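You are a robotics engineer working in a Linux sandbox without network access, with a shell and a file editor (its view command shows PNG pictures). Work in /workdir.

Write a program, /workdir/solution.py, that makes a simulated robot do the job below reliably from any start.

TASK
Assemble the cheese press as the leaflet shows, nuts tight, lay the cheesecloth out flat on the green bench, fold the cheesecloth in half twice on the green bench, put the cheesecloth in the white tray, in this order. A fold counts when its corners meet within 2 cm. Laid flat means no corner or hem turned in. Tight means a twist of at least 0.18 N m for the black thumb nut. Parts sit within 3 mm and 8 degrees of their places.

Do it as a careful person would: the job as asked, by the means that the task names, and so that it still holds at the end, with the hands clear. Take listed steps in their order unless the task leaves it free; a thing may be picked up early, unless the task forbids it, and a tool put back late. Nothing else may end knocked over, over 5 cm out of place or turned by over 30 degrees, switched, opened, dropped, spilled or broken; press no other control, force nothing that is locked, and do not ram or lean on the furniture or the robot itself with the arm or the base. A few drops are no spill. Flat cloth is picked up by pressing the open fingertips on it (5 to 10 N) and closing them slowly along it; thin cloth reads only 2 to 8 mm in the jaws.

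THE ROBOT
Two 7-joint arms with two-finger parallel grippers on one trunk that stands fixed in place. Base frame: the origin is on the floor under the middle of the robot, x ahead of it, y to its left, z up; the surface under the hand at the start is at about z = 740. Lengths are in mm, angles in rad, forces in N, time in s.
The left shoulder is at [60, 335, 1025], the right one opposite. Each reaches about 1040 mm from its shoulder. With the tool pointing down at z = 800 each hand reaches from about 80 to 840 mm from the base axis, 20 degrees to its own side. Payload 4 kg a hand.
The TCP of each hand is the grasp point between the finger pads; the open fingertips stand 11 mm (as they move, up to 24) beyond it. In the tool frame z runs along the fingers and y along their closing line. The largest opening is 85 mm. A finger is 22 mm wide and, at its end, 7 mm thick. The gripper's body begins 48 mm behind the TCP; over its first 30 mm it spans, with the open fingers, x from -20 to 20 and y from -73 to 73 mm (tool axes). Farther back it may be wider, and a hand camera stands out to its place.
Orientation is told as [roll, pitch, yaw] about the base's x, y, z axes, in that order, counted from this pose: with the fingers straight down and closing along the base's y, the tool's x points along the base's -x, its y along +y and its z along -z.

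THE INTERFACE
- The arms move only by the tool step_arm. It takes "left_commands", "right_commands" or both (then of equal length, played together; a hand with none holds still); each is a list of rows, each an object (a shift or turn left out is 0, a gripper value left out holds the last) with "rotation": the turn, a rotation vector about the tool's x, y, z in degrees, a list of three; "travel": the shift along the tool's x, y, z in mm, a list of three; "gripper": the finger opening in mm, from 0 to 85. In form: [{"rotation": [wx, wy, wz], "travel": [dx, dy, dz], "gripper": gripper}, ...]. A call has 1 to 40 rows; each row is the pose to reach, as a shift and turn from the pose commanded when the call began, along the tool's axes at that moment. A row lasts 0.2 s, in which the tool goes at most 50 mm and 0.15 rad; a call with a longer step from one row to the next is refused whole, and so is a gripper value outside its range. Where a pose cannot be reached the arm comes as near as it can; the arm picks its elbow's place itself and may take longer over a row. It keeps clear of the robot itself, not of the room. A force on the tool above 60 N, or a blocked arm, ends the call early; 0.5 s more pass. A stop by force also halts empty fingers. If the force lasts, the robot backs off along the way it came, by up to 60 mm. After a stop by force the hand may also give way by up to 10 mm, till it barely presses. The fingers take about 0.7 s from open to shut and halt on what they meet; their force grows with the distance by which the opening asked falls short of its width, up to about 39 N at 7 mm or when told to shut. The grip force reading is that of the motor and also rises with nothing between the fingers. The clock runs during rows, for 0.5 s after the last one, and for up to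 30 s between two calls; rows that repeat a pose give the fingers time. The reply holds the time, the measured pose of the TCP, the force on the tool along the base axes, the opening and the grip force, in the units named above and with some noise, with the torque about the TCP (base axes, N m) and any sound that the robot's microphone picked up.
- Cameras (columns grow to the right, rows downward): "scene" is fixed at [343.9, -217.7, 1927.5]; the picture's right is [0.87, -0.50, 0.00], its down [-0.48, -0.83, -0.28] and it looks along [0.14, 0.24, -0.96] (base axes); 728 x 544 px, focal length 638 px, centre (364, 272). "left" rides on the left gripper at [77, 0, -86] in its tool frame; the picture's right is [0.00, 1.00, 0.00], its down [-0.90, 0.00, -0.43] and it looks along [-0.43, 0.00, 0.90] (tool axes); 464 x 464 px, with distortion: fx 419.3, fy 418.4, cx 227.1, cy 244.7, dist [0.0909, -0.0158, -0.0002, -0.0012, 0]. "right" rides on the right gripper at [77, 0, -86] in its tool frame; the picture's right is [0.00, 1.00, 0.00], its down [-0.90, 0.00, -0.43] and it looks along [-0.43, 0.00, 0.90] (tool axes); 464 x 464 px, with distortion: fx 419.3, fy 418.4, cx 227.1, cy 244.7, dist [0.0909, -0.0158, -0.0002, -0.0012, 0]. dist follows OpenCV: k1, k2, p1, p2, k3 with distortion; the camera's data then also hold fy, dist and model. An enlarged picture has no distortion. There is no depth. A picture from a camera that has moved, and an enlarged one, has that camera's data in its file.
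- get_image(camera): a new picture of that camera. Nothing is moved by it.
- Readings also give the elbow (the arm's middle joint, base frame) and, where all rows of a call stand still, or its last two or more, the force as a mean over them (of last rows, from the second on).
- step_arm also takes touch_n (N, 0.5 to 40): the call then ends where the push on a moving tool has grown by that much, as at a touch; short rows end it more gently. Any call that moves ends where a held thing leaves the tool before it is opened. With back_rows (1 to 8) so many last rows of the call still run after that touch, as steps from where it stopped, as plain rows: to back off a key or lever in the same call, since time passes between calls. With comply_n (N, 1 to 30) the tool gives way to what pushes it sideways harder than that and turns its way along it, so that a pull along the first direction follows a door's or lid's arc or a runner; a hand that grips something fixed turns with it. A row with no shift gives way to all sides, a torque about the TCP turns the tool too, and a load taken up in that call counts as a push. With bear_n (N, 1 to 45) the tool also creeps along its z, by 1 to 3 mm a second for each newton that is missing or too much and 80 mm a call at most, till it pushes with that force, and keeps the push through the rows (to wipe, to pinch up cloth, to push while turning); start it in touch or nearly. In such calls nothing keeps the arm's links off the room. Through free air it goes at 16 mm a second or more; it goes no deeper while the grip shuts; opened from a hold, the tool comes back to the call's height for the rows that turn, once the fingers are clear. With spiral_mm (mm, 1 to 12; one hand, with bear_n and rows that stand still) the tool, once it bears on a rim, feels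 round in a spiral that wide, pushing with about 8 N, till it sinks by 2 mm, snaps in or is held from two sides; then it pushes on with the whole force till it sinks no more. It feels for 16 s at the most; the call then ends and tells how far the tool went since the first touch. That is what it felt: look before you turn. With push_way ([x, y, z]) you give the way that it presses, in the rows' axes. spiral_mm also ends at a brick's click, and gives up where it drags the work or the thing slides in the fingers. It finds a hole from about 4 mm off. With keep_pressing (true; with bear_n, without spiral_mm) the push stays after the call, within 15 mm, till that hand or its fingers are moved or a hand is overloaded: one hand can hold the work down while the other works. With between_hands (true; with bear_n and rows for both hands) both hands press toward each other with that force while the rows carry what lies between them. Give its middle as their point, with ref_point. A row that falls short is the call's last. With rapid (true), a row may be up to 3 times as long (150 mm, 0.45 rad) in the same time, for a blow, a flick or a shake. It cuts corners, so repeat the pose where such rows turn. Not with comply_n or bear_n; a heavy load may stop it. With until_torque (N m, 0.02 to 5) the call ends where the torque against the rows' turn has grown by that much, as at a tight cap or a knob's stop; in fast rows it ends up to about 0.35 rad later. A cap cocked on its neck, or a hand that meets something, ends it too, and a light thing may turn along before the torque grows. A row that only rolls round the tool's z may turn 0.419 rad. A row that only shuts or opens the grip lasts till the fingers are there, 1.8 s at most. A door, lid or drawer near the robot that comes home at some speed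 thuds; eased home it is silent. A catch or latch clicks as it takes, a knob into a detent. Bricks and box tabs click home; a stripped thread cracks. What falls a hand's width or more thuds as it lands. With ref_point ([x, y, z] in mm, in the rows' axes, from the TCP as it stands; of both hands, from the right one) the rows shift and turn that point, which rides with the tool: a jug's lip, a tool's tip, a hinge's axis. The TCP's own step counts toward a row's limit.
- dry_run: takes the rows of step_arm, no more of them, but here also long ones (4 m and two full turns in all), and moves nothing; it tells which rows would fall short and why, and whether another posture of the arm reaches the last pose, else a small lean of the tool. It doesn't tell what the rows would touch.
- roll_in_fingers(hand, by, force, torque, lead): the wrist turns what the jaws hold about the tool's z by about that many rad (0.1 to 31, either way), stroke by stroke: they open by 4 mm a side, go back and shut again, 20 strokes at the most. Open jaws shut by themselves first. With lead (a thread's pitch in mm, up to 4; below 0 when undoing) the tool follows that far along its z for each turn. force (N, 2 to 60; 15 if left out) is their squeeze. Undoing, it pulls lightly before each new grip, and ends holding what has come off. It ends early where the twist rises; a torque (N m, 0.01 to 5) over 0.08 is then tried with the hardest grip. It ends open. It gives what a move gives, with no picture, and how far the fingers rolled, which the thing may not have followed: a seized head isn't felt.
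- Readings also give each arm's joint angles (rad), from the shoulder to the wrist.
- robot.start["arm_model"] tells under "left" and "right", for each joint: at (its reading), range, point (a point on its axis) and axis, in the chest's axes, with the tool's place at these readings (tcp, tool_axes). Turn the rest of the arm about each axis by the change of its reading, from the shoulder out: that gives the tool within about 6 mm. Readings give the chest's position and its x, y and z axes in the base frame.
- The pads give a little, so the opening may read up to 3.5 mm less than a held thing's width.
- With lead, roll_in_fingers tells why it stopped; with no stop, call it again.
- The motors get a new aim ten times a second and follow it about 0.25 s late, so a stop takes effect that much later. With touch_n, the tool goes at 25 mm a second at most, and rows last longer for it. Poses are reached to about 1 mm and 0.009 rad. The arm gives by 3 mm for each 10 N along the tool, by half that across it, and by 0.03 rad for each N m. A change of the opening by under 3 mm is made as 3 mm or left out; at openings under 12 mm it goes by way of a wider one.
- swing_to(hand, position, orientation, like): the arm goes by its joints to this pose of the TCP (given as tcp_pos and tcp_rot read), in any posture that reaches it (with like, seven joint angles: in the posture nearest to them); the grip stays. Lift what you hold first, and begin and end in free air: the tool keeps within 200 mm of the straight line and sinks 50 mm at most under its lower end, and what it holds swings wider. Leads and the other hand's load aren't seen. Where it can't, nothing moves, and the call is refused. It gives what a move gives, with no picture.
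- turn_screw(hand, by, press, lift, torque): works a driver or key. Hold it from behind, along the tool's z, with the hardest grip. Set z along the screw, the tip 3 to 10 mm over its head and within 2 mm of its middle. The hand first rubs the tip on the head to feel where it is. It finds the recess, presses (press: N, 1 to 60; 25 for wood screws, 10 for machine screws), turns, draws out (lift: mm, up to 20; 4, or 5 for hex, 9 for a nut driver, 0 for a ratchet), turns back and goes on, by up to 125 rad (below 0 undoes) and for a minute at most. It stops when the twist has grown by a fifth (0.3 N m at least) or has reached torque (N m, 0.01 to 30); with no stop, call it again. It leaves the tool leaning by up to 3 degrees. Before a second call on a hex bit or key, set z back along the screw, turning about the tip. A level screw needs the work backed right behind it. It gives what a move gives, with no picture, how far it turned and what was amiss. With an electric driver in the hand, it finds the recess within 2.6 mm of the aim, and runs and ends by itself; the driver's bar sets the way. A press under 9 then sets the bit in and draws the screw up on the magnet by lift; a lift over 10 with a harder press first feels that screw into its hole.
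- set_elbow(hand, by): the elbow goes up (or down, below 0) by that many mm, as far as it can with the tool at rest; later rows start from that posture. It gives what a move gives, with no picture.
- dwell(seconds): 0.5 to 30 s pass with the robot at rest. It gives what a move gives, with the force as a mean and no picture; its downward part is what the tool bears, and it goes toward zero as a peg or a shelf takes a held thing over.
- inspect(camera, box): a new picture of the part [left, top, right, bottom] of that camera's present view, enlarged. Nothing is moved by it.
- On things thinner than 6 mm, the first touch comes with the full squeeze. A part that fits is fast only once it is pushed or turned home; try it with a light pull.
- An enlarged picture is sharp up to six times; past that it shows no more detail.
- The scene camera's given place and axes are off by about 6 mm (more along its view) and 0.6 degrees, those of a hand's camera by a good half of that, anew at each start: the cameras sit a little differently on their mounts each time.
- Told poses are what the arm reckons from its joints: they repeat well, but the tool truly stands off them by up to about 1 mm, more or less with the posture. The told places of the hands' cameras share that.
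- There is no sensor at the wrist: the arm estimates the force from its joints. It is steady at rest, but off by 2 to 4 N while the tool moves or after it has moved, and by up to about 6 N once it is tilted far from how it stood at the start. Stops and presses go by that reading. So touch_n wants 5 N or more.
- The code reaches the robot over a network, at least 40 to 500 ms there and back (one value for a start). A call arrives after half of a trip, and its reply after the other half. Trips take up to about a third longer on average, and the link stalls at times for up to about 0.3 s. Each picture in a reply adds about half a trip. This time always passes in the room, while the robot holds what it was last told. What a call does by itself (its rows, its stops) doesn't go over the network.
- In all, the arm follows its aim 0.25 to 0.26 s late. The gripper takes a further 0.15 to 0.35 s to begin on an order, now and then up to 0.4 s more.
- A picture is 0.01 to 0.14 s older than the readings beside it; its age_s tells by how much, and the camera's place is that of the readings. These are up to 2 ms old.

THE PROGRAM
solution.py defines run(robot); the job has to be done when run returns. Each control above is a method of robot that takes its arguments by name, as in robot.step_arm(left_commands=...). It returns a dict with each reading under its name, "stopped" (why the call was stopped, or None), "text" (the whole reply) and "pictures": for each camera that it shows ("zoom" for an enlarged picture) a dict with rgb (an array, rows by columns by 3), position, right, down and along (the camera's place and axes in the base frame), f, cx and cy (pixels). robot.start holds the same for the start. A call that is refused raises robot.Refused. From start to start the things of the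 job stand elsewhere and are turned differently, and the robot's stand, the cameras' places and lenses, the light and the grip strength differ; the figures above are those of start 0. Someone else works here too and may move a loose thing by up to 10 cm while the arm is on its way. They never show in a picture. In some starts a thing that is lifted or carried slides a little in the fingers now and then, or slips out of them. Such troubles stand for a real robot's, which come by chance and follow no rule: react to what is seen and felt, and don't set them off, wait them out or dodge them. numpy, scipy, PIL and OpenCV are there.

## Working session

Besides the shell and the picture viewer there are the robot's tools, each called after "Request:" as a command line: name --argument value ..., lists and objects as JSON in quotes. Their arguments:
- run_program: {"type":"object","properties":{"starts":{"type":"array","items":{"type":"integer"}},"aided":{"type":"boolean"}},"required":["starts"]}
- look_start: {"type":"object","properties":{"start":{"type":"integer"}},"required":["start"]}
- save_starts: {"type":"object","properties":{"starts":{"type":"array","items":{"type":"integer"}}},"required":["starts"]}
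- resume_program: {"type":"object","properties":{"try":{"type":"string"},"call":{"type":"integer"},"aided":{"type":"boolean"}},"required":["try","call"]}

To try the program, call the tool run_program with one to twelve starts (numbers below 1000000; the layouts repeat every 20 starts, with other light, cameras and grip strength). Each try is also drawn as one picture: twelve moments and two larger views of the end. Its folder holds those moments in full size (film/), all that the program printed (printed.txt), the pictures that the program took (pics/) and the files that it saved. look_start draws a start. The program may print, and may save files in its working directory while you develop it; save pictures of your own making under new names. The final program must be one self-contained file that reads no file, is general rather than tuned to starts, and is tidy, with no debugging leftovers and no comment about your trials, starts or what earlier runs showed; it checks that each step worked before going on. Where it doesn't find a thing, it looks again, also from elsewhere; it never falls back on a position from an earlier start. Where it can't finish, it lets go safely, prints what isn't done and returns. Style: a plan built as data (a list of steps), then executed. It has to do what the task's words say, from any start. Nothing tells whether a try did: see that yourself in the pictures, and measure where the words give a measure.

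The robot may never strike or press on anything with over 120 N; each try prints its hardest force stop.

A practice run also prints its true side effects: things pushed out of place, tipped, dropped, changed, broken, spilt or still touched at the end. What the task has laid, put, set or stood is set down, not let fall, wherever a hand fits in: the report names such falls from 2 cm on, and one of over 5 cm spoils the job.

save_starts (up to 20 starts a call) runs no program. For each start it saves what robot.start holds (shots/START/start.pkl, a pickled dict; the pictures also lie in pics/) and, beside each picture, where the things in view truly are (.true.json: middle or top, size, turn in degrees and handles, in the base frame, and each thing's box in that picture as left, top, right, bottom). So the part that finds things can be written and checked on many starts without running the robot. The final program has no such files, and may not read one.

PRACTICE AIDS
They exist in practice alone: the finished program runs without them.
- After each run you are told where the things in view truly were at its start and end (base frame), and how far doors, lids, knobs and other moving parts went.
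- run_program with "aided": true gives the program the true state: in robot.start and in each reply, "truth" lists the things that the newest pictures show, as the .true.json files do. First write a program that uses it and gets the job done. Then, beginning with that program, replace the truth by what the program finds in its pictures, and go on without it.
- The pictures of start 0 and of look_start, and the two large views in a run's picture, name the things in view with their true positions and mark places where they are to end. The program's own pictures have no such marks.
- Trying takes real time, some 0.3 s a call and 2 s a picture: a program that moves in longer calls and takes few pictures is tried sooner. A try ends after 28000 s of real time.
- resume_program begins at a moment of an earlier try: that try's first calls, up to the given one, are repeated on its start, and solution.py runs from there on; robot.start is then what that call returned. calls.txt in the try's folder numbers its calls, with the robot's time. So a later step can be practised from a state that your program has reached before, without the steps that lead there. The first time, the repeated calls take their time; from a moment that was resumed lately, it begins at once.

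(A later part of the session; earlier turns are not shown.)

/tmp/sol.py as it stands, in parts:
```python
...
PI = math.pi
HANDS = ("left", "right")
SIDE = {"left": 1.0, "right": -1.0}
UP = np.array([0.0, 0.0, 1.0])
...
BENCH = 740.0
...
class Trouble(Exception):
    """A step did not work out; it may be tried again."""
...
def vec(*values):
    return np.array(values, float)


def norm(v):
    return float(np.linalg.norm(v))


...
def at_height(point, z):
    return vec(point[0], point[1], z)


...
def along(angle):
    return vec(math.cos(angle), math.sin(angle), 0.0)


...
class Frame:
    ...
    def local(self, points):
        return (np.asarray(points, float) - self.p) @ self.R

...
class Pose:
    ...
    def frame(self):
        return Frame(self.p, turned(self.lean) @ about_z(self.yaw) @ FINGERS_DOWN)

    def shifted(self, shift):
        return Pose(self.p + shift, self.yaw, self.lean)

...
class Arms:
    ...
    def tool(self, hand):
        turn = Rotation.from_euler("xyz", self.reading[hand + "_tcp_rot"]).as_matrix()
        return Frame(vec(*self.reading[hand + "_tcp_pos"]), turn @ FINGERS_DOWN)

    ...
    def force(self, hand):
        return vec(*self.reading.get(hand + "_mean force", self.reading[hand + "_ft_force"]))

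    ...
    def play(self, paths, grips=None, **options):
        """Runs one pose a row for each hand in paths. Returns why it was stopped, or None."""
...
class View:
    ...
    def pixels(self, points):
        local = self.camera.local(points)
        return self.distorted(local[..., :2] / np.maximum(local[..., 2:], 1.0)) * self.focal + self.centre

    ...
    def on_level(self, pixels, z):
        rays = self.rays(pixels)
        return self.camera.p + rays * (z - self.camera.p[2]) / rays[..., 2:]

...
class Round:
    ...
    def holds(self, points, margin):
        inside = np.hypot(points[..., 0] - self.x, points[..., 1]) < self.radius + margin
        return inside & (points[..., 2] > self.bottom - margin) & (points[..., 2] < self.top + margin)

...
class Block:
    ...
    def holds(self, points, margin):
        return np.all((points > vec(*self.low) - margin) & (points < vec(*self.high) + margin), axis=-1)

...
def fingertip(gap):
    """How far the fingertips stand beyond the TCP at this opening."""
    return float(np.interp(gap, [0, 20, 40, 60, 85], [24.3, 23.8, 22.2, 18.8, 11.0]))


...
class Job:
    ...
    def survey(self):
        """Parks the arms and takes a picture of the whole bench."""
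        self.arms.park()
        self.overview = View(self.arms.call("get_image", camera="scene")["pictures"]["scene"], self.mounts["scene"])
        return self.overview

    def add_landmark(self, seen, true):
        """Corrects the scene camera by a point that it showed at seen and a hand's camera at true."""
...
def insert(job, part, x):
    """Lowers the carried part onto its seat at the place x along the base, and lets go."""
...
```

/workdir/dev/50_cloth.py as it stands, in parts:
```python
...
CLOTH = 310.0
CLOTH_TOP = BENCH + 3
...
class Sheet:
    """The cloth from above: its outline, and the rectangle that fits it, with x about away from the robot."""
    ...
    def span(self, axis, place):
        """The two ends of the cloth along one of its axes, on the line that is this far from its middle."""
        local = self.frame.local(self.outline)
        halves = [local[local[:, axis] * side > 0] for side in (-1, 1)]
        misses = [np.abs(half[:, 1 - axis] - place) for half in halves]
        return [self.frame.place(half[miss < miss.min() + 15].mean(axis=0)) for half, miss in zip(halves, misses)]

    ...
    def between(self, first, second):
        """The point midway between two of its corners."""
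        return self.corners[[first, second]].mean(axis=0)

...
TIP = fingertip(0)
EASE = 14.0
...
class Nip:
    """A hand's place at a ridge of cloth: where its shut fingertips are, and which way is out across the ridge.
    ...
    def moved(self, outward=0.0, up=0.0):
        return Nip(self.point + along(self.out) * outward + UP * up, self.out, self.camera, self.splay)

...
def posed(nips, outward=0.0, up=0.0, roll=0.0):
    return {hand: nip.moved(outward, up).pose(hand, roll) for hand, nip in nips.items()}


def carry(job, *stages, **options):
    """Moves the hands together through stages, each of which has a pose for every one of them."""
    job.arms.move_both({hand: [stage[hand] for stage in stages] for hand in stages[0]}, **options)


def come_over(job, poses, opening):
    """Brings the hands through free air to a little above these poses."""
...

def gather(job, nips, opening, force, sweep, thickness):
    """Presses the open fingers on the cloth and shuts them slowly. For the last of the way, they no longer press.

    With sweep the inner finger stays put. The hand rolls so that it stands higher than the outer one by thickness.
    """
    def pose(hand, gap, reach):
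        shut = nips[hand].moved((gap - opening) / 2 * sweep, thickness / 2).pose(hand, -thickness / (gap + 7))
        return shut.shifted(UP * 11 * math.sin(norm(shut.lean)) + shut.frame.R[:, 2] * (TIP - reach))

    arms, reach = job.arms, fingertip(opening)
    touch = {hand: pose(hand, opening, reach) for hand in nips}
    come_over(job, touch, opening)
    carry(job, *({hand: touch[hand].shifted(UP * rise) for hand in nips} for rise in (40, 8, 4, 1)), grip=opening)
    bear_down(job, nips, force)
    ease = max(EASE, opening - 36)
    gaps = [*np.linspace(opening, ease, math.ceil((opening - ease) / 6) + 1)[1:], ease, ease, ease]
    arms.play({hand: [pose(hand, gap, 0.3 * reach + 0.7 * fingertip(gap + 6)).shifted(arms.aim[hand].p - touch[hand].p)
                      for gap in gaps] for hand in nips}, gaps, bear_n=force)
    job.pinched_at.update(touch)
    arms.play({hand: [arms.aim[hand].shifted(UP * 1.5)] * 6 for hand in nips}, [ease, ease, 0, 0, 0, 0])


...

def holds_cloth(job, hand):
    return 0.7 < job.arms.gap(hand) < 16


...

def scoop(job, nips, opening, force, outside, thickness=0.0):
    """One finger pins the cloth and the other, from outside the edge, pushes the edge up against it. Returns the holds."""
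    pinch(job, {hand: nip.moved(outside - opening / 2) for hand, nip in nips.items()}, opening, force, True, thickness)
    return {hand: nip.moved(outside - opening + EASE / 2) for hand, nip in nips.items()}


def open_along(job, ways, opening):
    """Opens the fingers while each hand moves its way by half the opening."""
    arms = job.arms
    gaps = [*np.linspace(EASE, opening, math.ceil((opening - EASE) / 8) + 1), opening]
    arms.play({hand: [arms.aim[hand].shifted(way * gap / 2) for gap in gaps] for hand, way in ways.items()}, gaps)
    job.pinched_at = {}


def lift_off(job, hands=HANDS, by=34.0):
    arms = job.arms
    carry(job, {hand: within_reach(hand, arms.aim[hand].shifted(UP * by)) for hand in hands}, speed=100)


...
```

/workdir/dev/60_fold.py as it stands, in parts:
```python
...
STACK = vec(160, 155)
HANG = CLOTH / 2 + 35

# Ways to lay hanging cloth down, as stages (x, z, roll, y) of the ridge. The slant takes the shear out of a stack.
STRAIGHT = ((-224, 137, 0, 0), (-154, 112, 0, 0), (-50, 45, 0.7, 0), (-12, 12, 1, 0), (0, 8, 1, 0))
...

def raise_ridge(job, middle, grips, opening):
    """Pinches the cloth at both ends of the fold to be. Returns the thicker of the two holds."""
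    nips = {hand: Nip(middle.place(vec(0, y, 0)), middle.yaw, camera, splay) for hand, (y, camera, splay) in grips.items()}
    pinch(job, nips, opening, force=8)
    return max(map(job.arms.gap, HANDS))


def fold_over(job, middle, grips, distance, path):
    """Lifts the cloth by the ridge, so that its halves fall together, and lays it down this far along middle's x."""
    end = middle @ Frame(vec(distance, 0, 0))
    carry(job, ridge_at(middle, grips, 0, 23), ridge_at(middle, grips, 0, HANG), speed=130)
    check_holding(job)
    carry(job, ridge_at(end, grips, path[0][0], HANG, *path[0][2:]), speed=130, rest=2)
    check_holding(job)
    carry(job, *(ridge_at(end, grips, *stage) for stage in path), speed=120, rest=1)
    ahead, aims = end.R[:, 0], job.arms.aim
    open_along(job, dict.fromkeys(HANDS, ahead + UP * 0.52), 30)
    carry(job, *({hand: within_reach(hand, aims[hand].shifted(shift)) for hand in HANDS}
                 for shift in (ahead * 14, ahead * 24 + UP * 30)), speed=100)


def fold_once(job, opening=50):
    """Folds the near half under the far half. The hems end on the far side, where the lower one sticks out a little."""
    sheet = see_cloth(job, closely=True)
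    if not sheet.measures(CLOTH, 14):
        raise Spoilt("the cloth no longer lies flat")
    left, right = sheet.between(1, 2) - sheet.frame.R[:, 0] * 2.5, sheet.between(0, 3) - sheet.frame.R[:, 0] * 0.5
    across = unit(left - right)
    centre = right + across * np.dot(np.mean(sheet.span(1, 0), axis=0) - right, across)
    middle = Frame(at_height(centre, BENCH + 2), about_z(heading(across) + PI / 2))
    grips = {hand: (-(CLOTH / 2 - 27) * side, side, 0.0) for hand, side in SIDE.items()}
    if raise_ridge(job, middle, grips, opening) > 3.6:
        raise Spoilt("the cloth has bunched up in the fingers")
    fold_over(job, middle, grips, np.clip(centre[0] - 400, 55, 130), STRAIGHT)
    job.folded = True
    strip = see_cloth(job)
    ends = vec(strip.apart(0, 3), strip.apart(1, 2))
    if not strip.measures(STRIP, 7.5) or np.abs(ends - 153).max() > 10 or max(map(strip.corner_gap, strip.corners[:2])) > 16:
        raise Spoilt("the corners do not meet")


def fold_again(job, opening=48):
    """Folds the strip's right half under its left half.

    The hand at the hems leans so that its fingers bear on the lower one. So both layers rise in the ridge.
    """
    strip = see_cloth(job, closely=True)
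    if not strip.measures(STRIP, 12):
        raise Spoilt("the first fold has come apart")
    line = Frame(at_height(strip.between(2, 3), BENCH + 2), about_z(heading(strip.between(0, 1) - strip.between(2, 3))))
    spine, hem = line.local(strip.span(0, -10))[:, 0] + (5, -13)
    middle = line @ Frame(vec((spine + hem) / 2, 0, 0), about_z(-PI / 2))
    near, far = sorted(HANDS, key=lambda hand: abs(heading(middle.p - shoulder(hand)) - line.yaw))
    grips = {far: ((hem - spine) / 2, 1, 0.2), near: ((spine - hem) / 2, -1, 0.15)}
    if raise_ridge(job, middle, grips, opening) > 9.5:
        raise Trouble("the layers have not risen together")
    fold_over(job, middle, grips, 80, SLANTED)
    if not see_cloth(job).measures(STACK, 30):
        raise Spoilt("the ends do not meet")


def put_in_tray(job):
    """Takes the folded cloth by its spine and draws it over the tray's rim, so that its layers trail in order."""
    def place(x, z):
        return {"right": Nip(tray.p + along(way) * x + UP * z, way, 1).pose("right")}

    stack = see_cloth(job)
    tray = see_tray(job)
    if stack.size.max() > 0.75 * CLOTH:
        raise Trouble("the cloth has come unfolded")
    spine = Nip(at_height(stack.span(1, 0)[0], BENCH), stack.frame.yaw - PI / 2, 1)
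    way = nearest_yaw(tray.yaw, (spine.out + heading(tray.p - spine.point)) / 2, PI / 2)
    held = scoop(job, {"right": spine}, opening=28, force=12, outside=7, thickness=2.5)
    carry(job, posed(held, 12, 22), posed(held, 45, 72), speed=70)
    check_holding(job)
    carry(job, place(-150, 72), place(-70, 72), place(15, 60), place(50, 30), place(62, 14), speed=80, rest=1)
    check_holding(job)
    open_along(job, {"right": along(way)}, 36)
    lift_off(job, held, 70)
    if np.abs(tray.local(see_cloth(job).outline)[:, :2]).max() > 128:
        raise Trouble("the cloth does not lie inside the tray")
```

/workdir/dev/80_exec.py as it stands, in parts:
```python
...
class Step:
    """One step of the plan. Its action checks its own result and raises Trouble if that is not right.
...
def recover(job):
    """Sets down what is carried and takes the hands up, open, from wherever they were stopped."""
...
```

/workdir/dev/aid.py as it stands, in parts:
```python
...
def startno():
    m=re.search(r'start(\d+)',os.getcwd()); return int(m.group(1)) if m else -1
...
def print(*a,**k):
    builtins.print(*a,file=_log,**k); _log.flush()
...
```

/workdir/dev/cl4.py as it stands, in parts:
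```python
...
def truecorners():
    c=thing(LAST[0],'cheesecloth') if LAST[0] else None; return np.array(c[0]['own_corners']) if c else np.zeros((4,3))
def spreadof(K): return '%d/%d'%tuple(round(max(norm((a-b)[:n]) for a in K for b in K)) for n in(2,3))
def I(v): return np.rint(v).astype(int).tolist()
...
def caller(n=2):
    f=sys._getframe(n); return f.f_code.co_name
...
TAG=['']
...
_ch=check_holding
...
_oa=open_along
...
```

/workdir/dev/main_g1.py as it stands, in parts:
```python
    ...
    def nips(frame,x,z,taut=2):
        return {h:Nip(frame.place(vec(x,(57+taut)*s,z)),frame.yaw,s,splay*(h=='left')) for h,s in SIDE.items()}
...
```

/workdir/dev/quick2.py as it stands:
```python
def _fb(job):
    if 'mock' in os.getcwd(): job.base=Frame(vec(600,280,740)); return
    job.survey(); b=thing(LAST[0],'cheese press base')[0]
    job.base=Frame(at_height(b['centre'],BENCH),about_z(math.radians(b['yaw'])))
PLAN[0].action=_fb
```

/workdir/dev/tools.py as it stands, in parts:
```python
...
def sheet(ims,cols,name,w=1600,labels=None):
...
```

View /workdir/v/a.png

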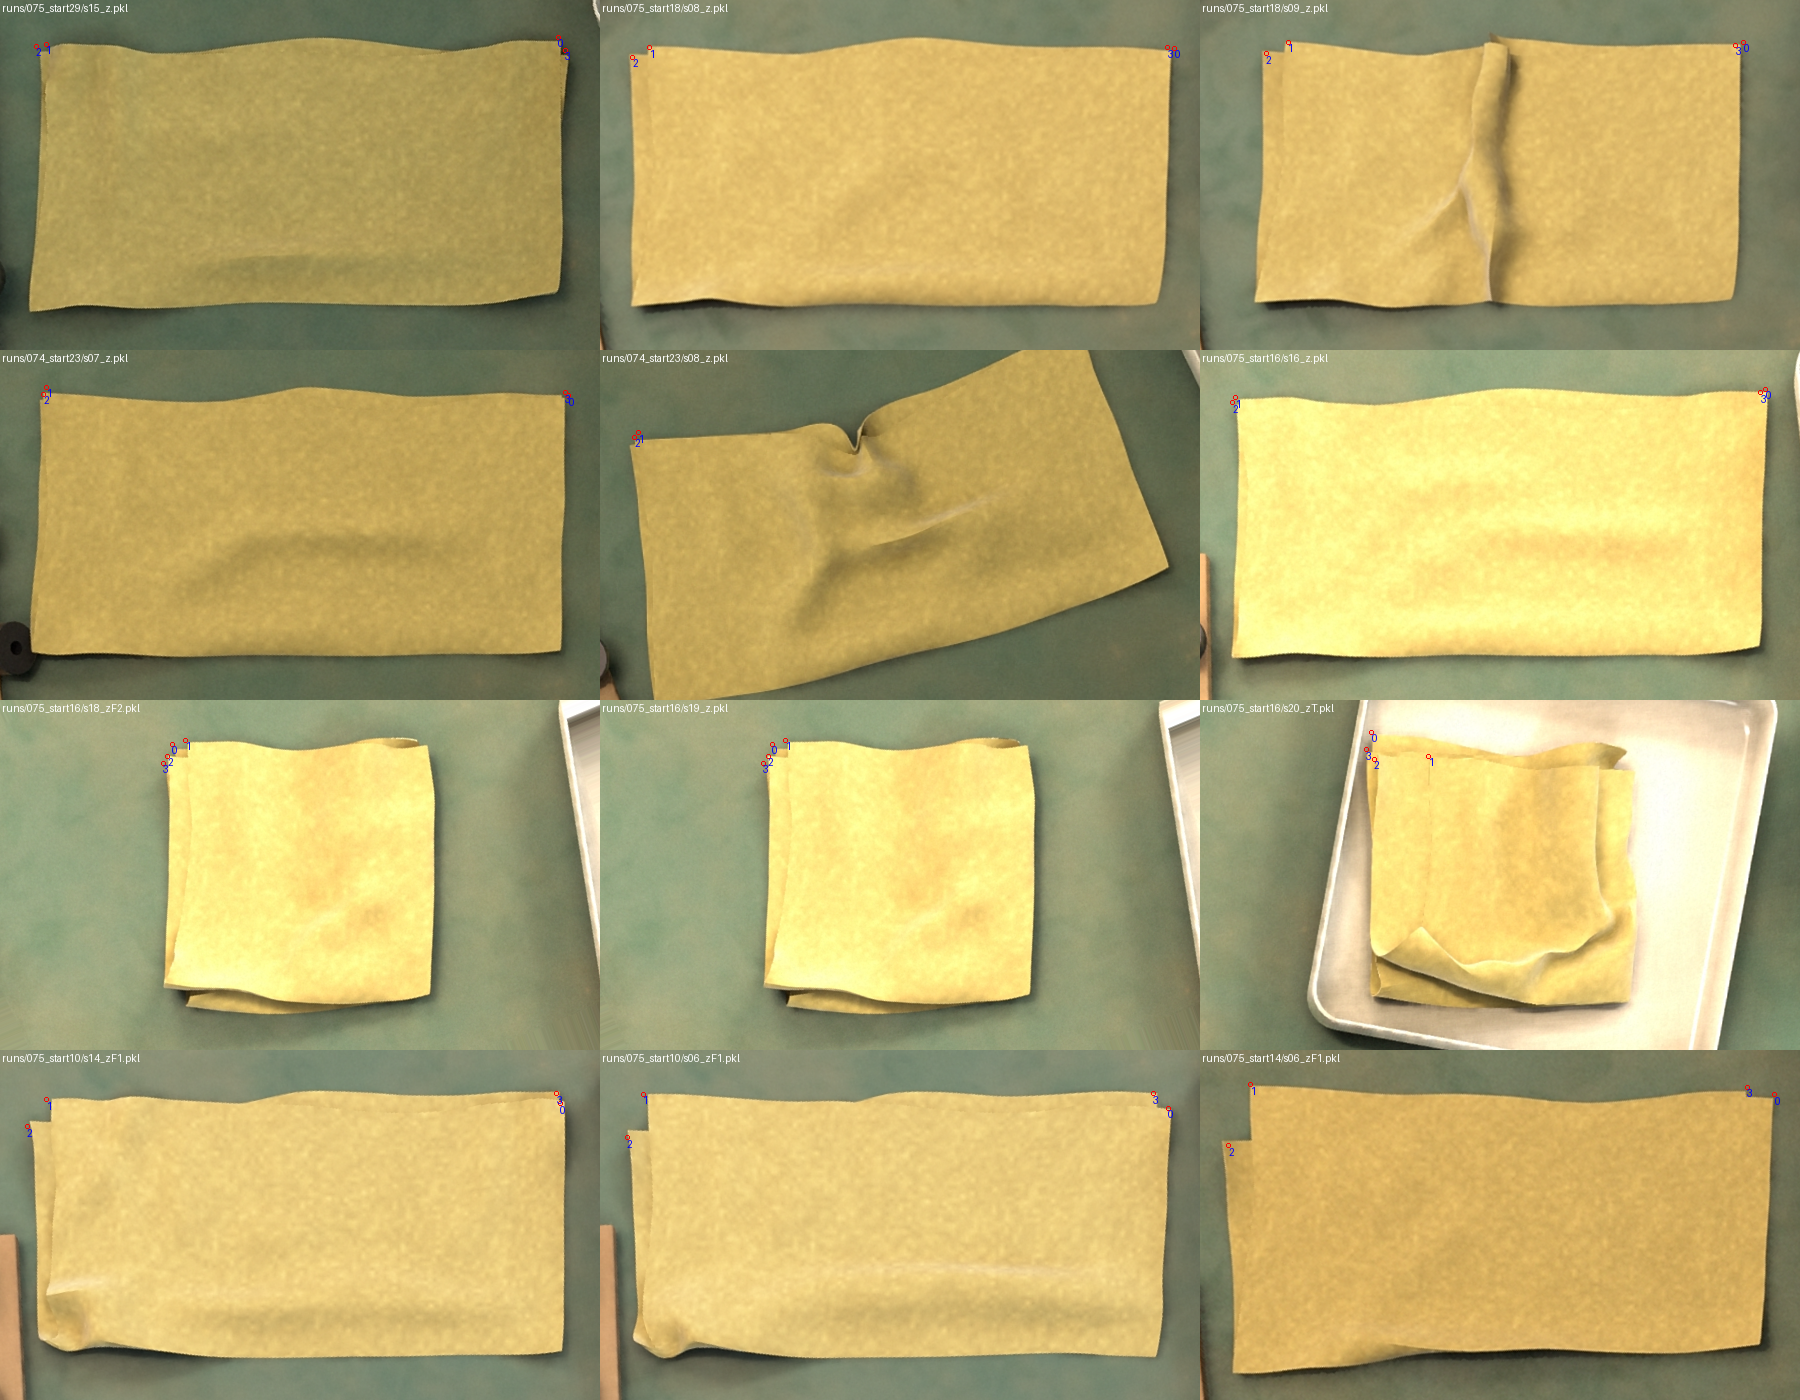

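View /workdir/runs/075_start29/film.png

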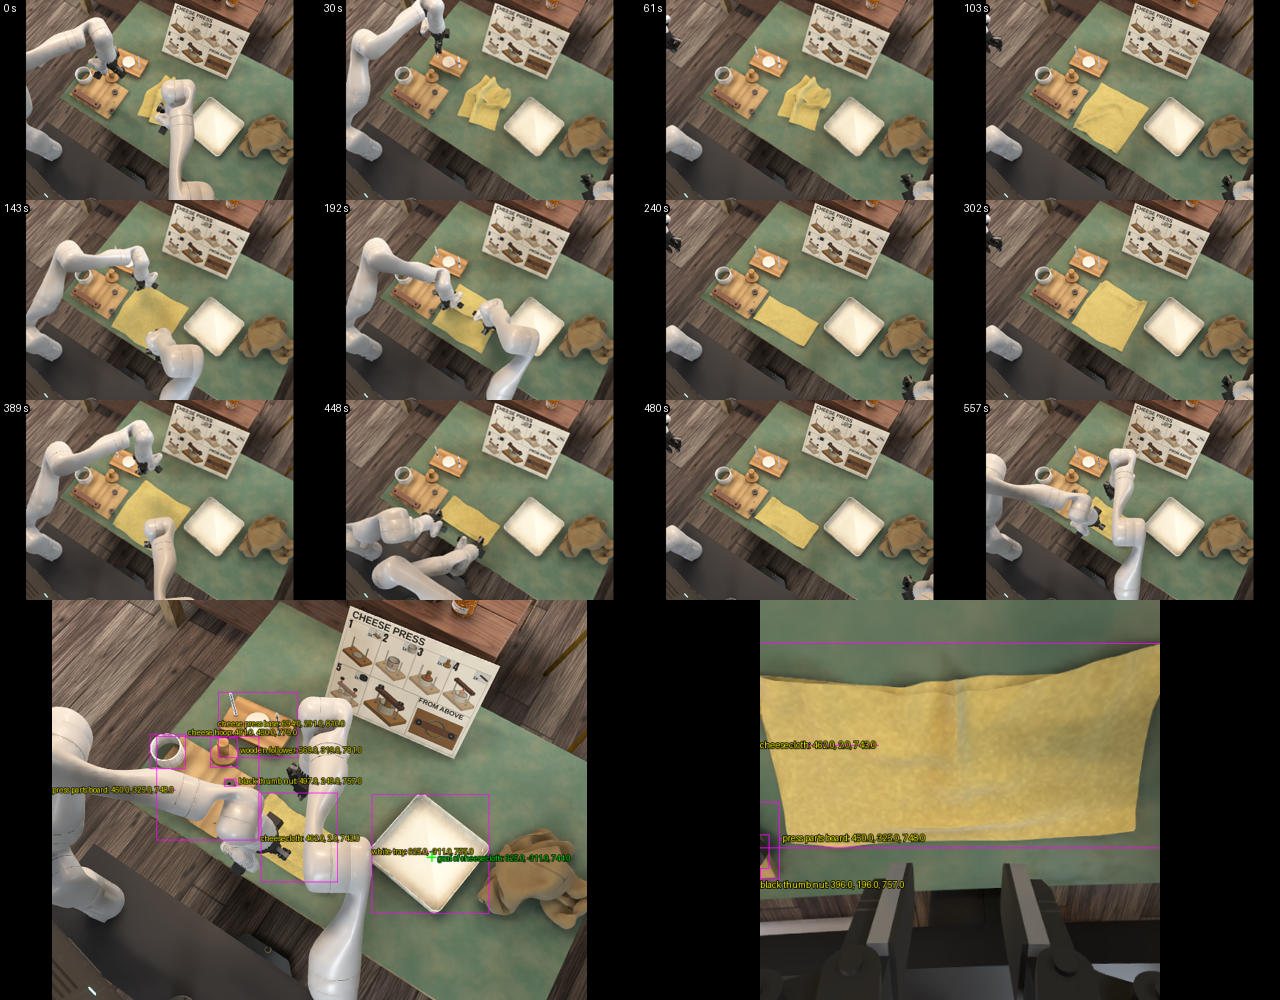

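```bash
cd /workdir; python3 - <<'E'
def sub(f,a,b):
    s=open(f).read(); assert s.count(a)==1,(f,a,s.count(a)); open(f,'w').write(s.replace(a,b))
F='dev/60_fold.py'; C='dev/50_cloth.py'
s=open(C).read()
a=s.index('def gather('); b=s.index('def holds_cloth')
s=s[:a]+'''def gather(job, nips, opening, force, sweep=False, thickness=0.0, rise=0.0):
    """Presses the open fingers on the cloth and shuts them slowly. For the last of the way, they no longer press.

    With sweep the inner finger stays put. The hand rolls so that it stands higher than the outer one by thickness,
    and the outer one goes up by rise on its way.
    """
    def pose(hand, gap, reach):
        step = thickness - rise * np.clip((EASE + 9 - gap) / 9, 0, 1)
        shut = nips[hand].moved((gap - opening) / 2 * sweep, thickness - step / 2).pose(hand, -step / (gap + 7))
        return shut.shifted(UP * 11 * math.sin(norm(shut.lean)) * (rise == 0) + shut.frame.R[:, 2] * (TIP - reach))

    arms, reach = job.arms, fingertip(opening)
    touch = {hand: pose(hand, opening, reach) for hand in nips}
    come_over(job, touch, opening)
    carry(job, *({hand: touch[hand].shifted(UP * up) for hand in nips} for up in (40, 8, 4, 1)), grip=opening)
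    bear_down(job, nips, force)
    gaps = [*np.linspace(opening, EASE, math.ceil((opening - EASE) / (3.5 if rise else 6)) + 1)[1:], EASE, EASE, EASE]
    arms.play({hand: [pose(hand, gap, 0.3 * reach + 0.7 * fingertip(gap + 6)).shifted(arms.aim[hand].p - touch[hand].p)
                      for gap in gaps] for hand in nips}, gaps, bear_n=force)
    job.pinched_at.update(touch)
    relief = 1.5 if sweep else 0.3 * (force - 3)
    arms.play({hand: [arms.aim[hand].shifted(UP * relief)] * 6 for hand in nips}, [EASE, EASE, 0, 0, 0, 0])


'''+s[b:]
a=s.index('def scoop('); b=s.index('def open_along')
s=s[:a]+'''def scoop(job, nips, opening, force, outside, thickness=0.0, rise=0.0):
    """One finger pins the cloth and the other, from outside the edge, pushes the edge up against it. Returns the holds.

    A hand that stays empty tries again, while the other holds on.
    """
    empty = list(nips)
    for deeper in (0.0, 1.2, 2.0):
        gather(job, {hand: nips[hand].moved(outside - opening / 2) for hand in empty}, opening, force, True, thickness + deeper, rise)
        empty = [hand for hand in empty if not holds_cloth(job, hand)]
        if not empty:
            break
        lift_off(job, empty)
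    check_holding(job)
    return {hand: nip.moved(outside - opening + EASE / 2) for hand, nip in nips.items()}


'''+s[b:]
open(C,'w').write(s)
s=open(F).read()
a=s.index('def raise_ridge('); b=s.index('def fold_over')
s=s[:a]+'''def raise_ridge(job, middle, grips, opening=47, force=11):
    """Pinches the cloth at both ends of the fold to be, and returns the grips. An empty hand tries again, farther in."""
    grips, empty = dict(grips), list(grips)
    for inward in (0, 5, 5):
        for hand in empty:
            y, camera, splay = grips[hand]
            grips[hand] = (y - inward * np.sign(y), camera, splay)
        gather(job, {hand: Nip(middle.place(vec(0, grips[hand][0], 0)), middle.yaw, *grips[hand][1:]) for hand in empty},
               opening, force)
        empty = [hand for hand in empty if not holds_cloth(job, hand)]
        if not empty:
            break
        lift_off(job, empty)
    check_holding(job)
    return grips


'''+s[b:]
open(F,'w').write(s)
sub(F,'def fold_once(job, opening=50):','def fold_once(job, inset=27):')
sub(F,'''    grips = {hand: (-(CLOTH / 2 - 27) * side, side, 0.0) for hand, side in SIDE.items()}
    if raise_ridge(job, middle, grips, opening) > 3.6:
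''','''    grips = raise_ridge(job, middle, {hand: (-(CLOTH / 2 - inset) * side, side, 0.0) for hand, side in SIDE.items()})
    if max(map(job.arms.gap, HANDS)) > BUNCHED:
''')
sub(F,'HANG = CLOTH / 2 + 35\n','HANG = CLOTH / 2 + 35\nBUNCHED = 3.6\n')
sub(F,'def fold_again(job, opening=48):','def fold_again(job):')
sub(F,'''    grips = {far: ((hem - spine) / 2, 1, 0.2), near: ((spine - hem) / 2, -1, 0.15)}
    if raise_ridge(job, middle, grips, opening) > 9.5:
        raise Trouble("the layers have not risen together")
''','''    grips = raise_ridge(job, middle, {far: ((hem - spine) / 2, 1, 0.2), near: ((spine - hem) / 2, -1, 0.15)})
''')
sub(F,'+ (5, -13)','+ (6, -13)')
sub(F,'sheet.between(1, 2) - sheet.frame.R[:, 0] * 2.5, sheet.between(0, 3) - sheet.frame.R[:, 0] * 0.5','sheet.between(1, 2), sheet.between(0, 3)')
sub(F,'opening=28, force=12, outside=7, thickness=2.5)','**STACK_HOLD)')
sub(F,'def put_in_tray(job):','STACK_HOLD = dict(opening=26, force=12, outside=5, thickness=2.5)\n\n\ndef put_in_tray(job):')
E
cat > dev/main_h6.py <<'E'
N=startno()
MOCK='mock' in os.getcwd()
ALL=[20,29,10,11,14,15,17,19,23,24,22,27]
IX=ALL.index(N) if N in ALL else 0
PLAN[0].action=_fb
_see2=_see
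def _see(job,closely=False):
    s=_see2(job,False)
    if closely and not MOCK and len(job.landmarks)<8:
        for px,seen,true in zip(job.scene.pixels(s.corners),s.corners,truecorners()):
            if norm((seen-true)[:2])<25: job.add_landmark(job.scene.on_level(px,CLOTH_TOP),at_height(true,CLOTH_TOP))
        s=_see2(job,False) if caller(3)=='fold_once' else s
    return s
def check_holding(job):
    if caller() in('raise_ridge','scoop'): print(' g',*[h[0]+str(job.arms.gap(h)) for h in job.pinched_at])
    _ch(job)
_ga=gather
def gather(job,nips,*a):
    _ga(job,nips,*a)
    if not all(holds_cloth(job,h) for h in nips): print(' MISS',[h for h in nips if not holds_cloth(job,h)])
_bd=bear_down
def bear_down(job,hands,force):
    f0={h:job.arms.force(h)[2] for h in hands}
    _bd(job,hands,force)
    if caller(4)=='raise_ridge': print(' bear',*['%s z%.1f f%.1f>%.1f'%(h[0],job.arms.tool(h).place(vec(0,0,fingertip(47)))[2]-740,f0[h],job.arms.force(h)[2]) for h in hands])
_rr=raise_ridge
def raise_ridge(job,middle,grips):
    D=middle.local(truecorners())
    print(' off',I([D[[0,3],0].mean(),D[[1,2],0].mean()]) if caller()=='fold_once' else I([D[[0,1],0].mean(),D[[2,3],0].mean()]))
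    return _rr(job,middle,grips)
def open_along(job,*a): _oa(job,*a)
BUNCHED=20
def f1(job):
    print('INSET',(27,17)[IX%2])
    try: fold_once(job,(27,17)[IX%2])
    except Spoilt as t: print('BAD',t)
V=[dict(opening=23,force=12,outside=6,thickness=2.5),dict(opening=27,force=22,outside=6,thickness=2.5),dict(opening=27,force=12,outside=6,thickness=5.),dict(opening=27,force=12,outside=6,thickness=2.5,rise=5.)]
ORD=[(IX//2+k*(1,3)[IX%2]+IX%2*2)%4 for k in range(4)]
def rel(job,s):
    K=truecorners(); D=(K-K.mean(0))@s.frame.R; return f'{spreadof(K)} x{I(D[:,0])} y{I(D[:,1])}'
def trials(job):
    for v in ORD[:3]:
        stack=_see(job); print(' =',rel(job,stack)); print('V',v)
        spine = Nip(at_height(stack.span(1, 0)[0], BENCH), stack.frame.yaw - PI / 2, 1)
        try:
            held=scoop(job,{'right':spine},**V[v])
            carry(job,posed(held,12,22),posed(held,20,45),speed=70); print(' up',job.arms.gap('right'))
            carry(job,posed(held,26,22),posed(held,30,10),speed=70)
            open_along(job,{'right':along(spine.out)},36); lift_off(job,held,70)
        except Trouble as t: print(t); recover(job)
        TAG[0]='V'
    stack=_see(job); print(' =',rel(job,stack)); print('V',ORD[3]); STACK_HOLD.clear(); STACK_HOLD.update(V[ORD[3]])
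PLAN[10].action=f1
PLAN.insert(12,Step('trials',trials))
for s in PLAN[10:]: s.tries=1
PLAN[9].tries=2
if MOCK:
    Sheet.measures=lambda s,z,t:t!=45; Sheet.lies_flat=lambda s,t:t>3; Sheet.corner_gap=lambda *a:0; Sheet.apart=lambda *a:160 if caller()=='fold_once' else 300
    PLAN[8].action=lambda job:job.survey()
PLAN=PLAN[:1]+PLAN[8:]
E
dev/build.sh dev/aid.py dev/cl4.py dev/quick2.py dev/main_h6.py && python3 dev/mock.py 24; grep -v ': *$' /tmp/mock_start24/log.txt | cut -c1-150; python3 -c "
for IX in range(12): print([(IX//2+k*(1,3)[IX%2]+IX%2*2)%4 for k in range(4)],end='')"
```

```text
24 calls 122 Not done: put the cloth in the tray; put the tray back in its place
 L [480, 20] 0 -10
 g l3.0 r3.0
INSET 17
F0 [245, 206] K [132, -115] [143, 71] [-149, 79] [-113, -138] 0.57
 off [9, 12]
 bear l z3.0 f0.0>0.0 r z3.0 f0.0>0.0
 g l3.0 r3.0
F1 [245, 206] miss [245, 23, 0] [292, -8, 0] gap [0, 0]
 off [12, 14]
 bear r z5.2 f0.0>0.0 l z4.6 f0.0>0.0
 g r3.0 l3.0
F2 [245, 206] SPREAD 342/342 x [129, 140, -153, -116] y [-89, 96, 105, -112] z [1, 1, 1, 1]
 = 342/342 x[129, 140, -153, -116] y[-89, 96, 105, -112]
V 2
 g r3.0
 up 3.0
 = 342/342 x[129, 140, -153, -116] y[-89, 96, 105, -112]
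V 1
 g r3.0
 up 3.0
 = 342/342 x[129, 140, -153, -116] y[-89, 96, 105, -112]
V 0
 g r3.0
 up 3.0
 = 342/342 x[129, 140, -153, -116] y[-89, 96, 105, -112]
V 3
put the cloth in the tray: the cloth has come unfolded
Not done: put the cloth in the tray; put the tray back in its place
[0, 1, 2, 3][2, 1, 0, 3][1, 2, 3, 0][3, 2, 1, 0][2, 3, 0, 1][0, 3, 2, 1][3, 0, 1, 2][1, 0, 3, 2][0, 1, 2, 3][2, 1, 0, 3][1, 2, 3, 0][3, 2, 1, 0]
```

```bash
cd /workdir && ls && cat dev/build.sh && cat dev/80_exec.py && wc -l dev/*.py solution.py
```

```text
__pycache__
dev
pics
runs
shots
solution.py
start0
v
#!/bin/bash
# usage: build.sh [dev mains...]  -> solution.py
cd /workdir
cat dev/[1-9][0-9]_*.py "$@" > solution.py && python3 -m py_compile solution.py


# ---------------------------------------------------------------- the plan

@dataclass
class Step:
    """One step of the plan. Its action checks its own result and raises Trouble if that is not right.

    If the trouble has spoilt earlier work, the plan goes back by so many steps.
    """
    name: str
    action: object
    arguments: tuple = ()
    back: int = 0
    tries: int = 4


PLAN = [
    Step("find the base", find_base),
    Step("bring the base within reach", bring_in_reach),
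    Step("stand the hoop on the base", install, (HOOP_PART,)),
    Step("put the follower in the hoop", install, (FOLLOWER_PART,)),
    Step("put the bar on the rods", install, (BAR_PART,)),
    Step("start the first nut", install, (NUT_PART, -ROD_X)),
    Step("start the second nut", install, (NUT_PART, ROD_X)),
    Step("tighten the nuts", tighten_nuts),
    Step("make room for the cloth", make_room),
    Step("lay the cloth out flat", lay_flat, tries=6),
    Step("fold the cloth in half", fold_once, back=1),
    Step("fold the cloth in half again", fold_again, back=2),
    Step("put the cloth in the tray", put_in_tray),
    Step("put the tray back in its place", return_tray),
]


def recover(job):
    """Sets down what is carried and takes the hands up, open, from wherever they were stopped."""
    arms = job.arms
    for hand in HANDS:
        arms.resync(hand)
    if job.carried is not None:
        part = job.carried[0]
        arms.grip("left", 0)
        if arms.gap("left") > part.width - 3.5:
            set_down(job)
        job.carried = None
    pinched_at, job.pinched_at = job.pinched_at, {}
    if any(holds_cloth(job, hand) and arms.aim[hand].p[2] > pose.p[2] + 25 for hand, pose in pinched_at.items()):
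        carry(job, *({hand: pose.shifted(UP * up) for hand, pose in pinched_at.items()} for up in (70, 20)), speed=100)
    if "right_still pressing with" in arms.reading:
        release_base(job)
    for hand in HANDS:
        if arms.tool(hand).p[2] < 930:
            arms.grip(hand, min(85.0, max(arms.gap(hand) + 14, 30)))
            arms.move(hand, within_reach(hand, arms.aim[hand].at(950)), speed=120)


def attempt(job, name, action, *arguments):
    """Runs the action. Returns the trouble that it met, or None."""
    try:
        action(job, *arguments)
    except (Trouble, ValueError, TypeError, IndexError) as trouble:
        print(f"{name}: {trouble}")
        return trouble
    return None


def execute(job, plan):
    """Carries out the steps in their order, trying again after trouble. Returns those that are not done."""
    index, failures = 0, [0] * len(plan)
    while index < len(plan):
        step = plan[index]
        trouble = attempt(job, step.name, step.action, *step.arguments)
        if trouble is None:
            index += 1
            continue
        attempt(job, "let go", recover)
        failures[index] += 1
        if failures[index] >= step.tries:
            break
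        if isinstance(trouble, Spoilt):
            index -= step.back
    return plan[index:]


def run(robot):
    job = Job(robot)
    left_over = execute(job, PLAN)
    if left_over:
        attempt(job, "put the tray back", return_tray)
        attempt(job, "let go", recover)
        print("Not done: " + "; ".join(step.name for step in left_over))
    else:
        print("Done: the press is assembled and the folded cloth lies in the tray.")
   311 dev/10_core.py
    91 dev/20_vision.py
   269 dev/25_models.py
    26 dev/30_parts.py
    81 dev/35_job.py
   402 dev/40_press.py
   306 dev/50_cloth.py
   232 dev/60_fold.py
    94 dev/80_exec.py
    51 dev/aid.py
     9 dev/allz.py
    39 dev/base0.py
    33 dev/cdev.py
    49 dev/cl.py
    31 dev/cl2.py
    79 dev/cl3.py
    55 dev/cl4.py
    36 dev/dims.py
    11 dev/g.py
    14 dev/grid.py
    32 dev/main_c1.py
    41 dev/main_c10.py
    24 dev/main_c11.py
    27 dev/main_c12.py
    43 dev/main_c13.py
    31 dev/main_c14.py
    25 dev/main_c15.py
    47 dev/main_c16.py
    22 dev/main_c17.py
    19 dev/main_c18.py
    62 dev/main_c19.py
    51 dev/main_c2.py
    18 dev/main_c20.py
    18 dev/main_c21.py
    21 dev/main_c22.py
    20 dev/main_c23.py
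    21 dev/main_c24.py
    50 dev/main_c3.py
    70 dev/main_c4.py
    19 dev/main_c5.py
    85 dev/main_c6.py
    83 dev/main_c7.py
    40 dev/main_c8.py
    57 dev/main_c9.py
    14 dev/main_d1.py
    14 dev/main_d2.py
    25 dev/main_d3.py
    24 dev/main_d4.py
    21 dev/main_d5.py
    37 dev/main_data.py
    12 dev/main_e1.py
    11 dev/main_f1.py
    56 dev/main_g1.py
    80 dev/main_g2.py
    51 dev/main_g3.py
    64 dev/main_g4.py
    54 dev/main_h1.py
    18 dev/main_h2.py
    43 dev/main_h3.py
    47 dev/main_h4.py
    48 dev/main_h5.py
    60 dev/main_h6.py
    27 dev/main_k1.py
    16 dev/main_k2.py
    42 dev/main_p1.py
    16 dev/main_p2.py
    30 dev/main_p3.py
    35 dev/main_p4.py
    46 dev/main_p5.py
    11 dev/main_p6.py
    21 dev/main_r1.py
    40 dev/main_r2.py
     8 dev/main_r3.py
    25 dev/main_r4.py
    36 dev/mock.py
   121 dev/nip.py
   106 dev/nip_old.py
    31 dev/off.py
    21 dev/off2.py
     8 dev/off3.py
    21 dev/off4.py
    19 dev/off5.py
    13 dev/off6.py
    13 dev/off7.py
   216 dev/old_50_cloth.py
    15 dev/quick.py
     5 dev/quick2.py
    11 dev/res.py
     5 dev/show.py
    35 dev/tools.py
    47 dev/trace.py
  1983 solution.py
  6847 total
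```

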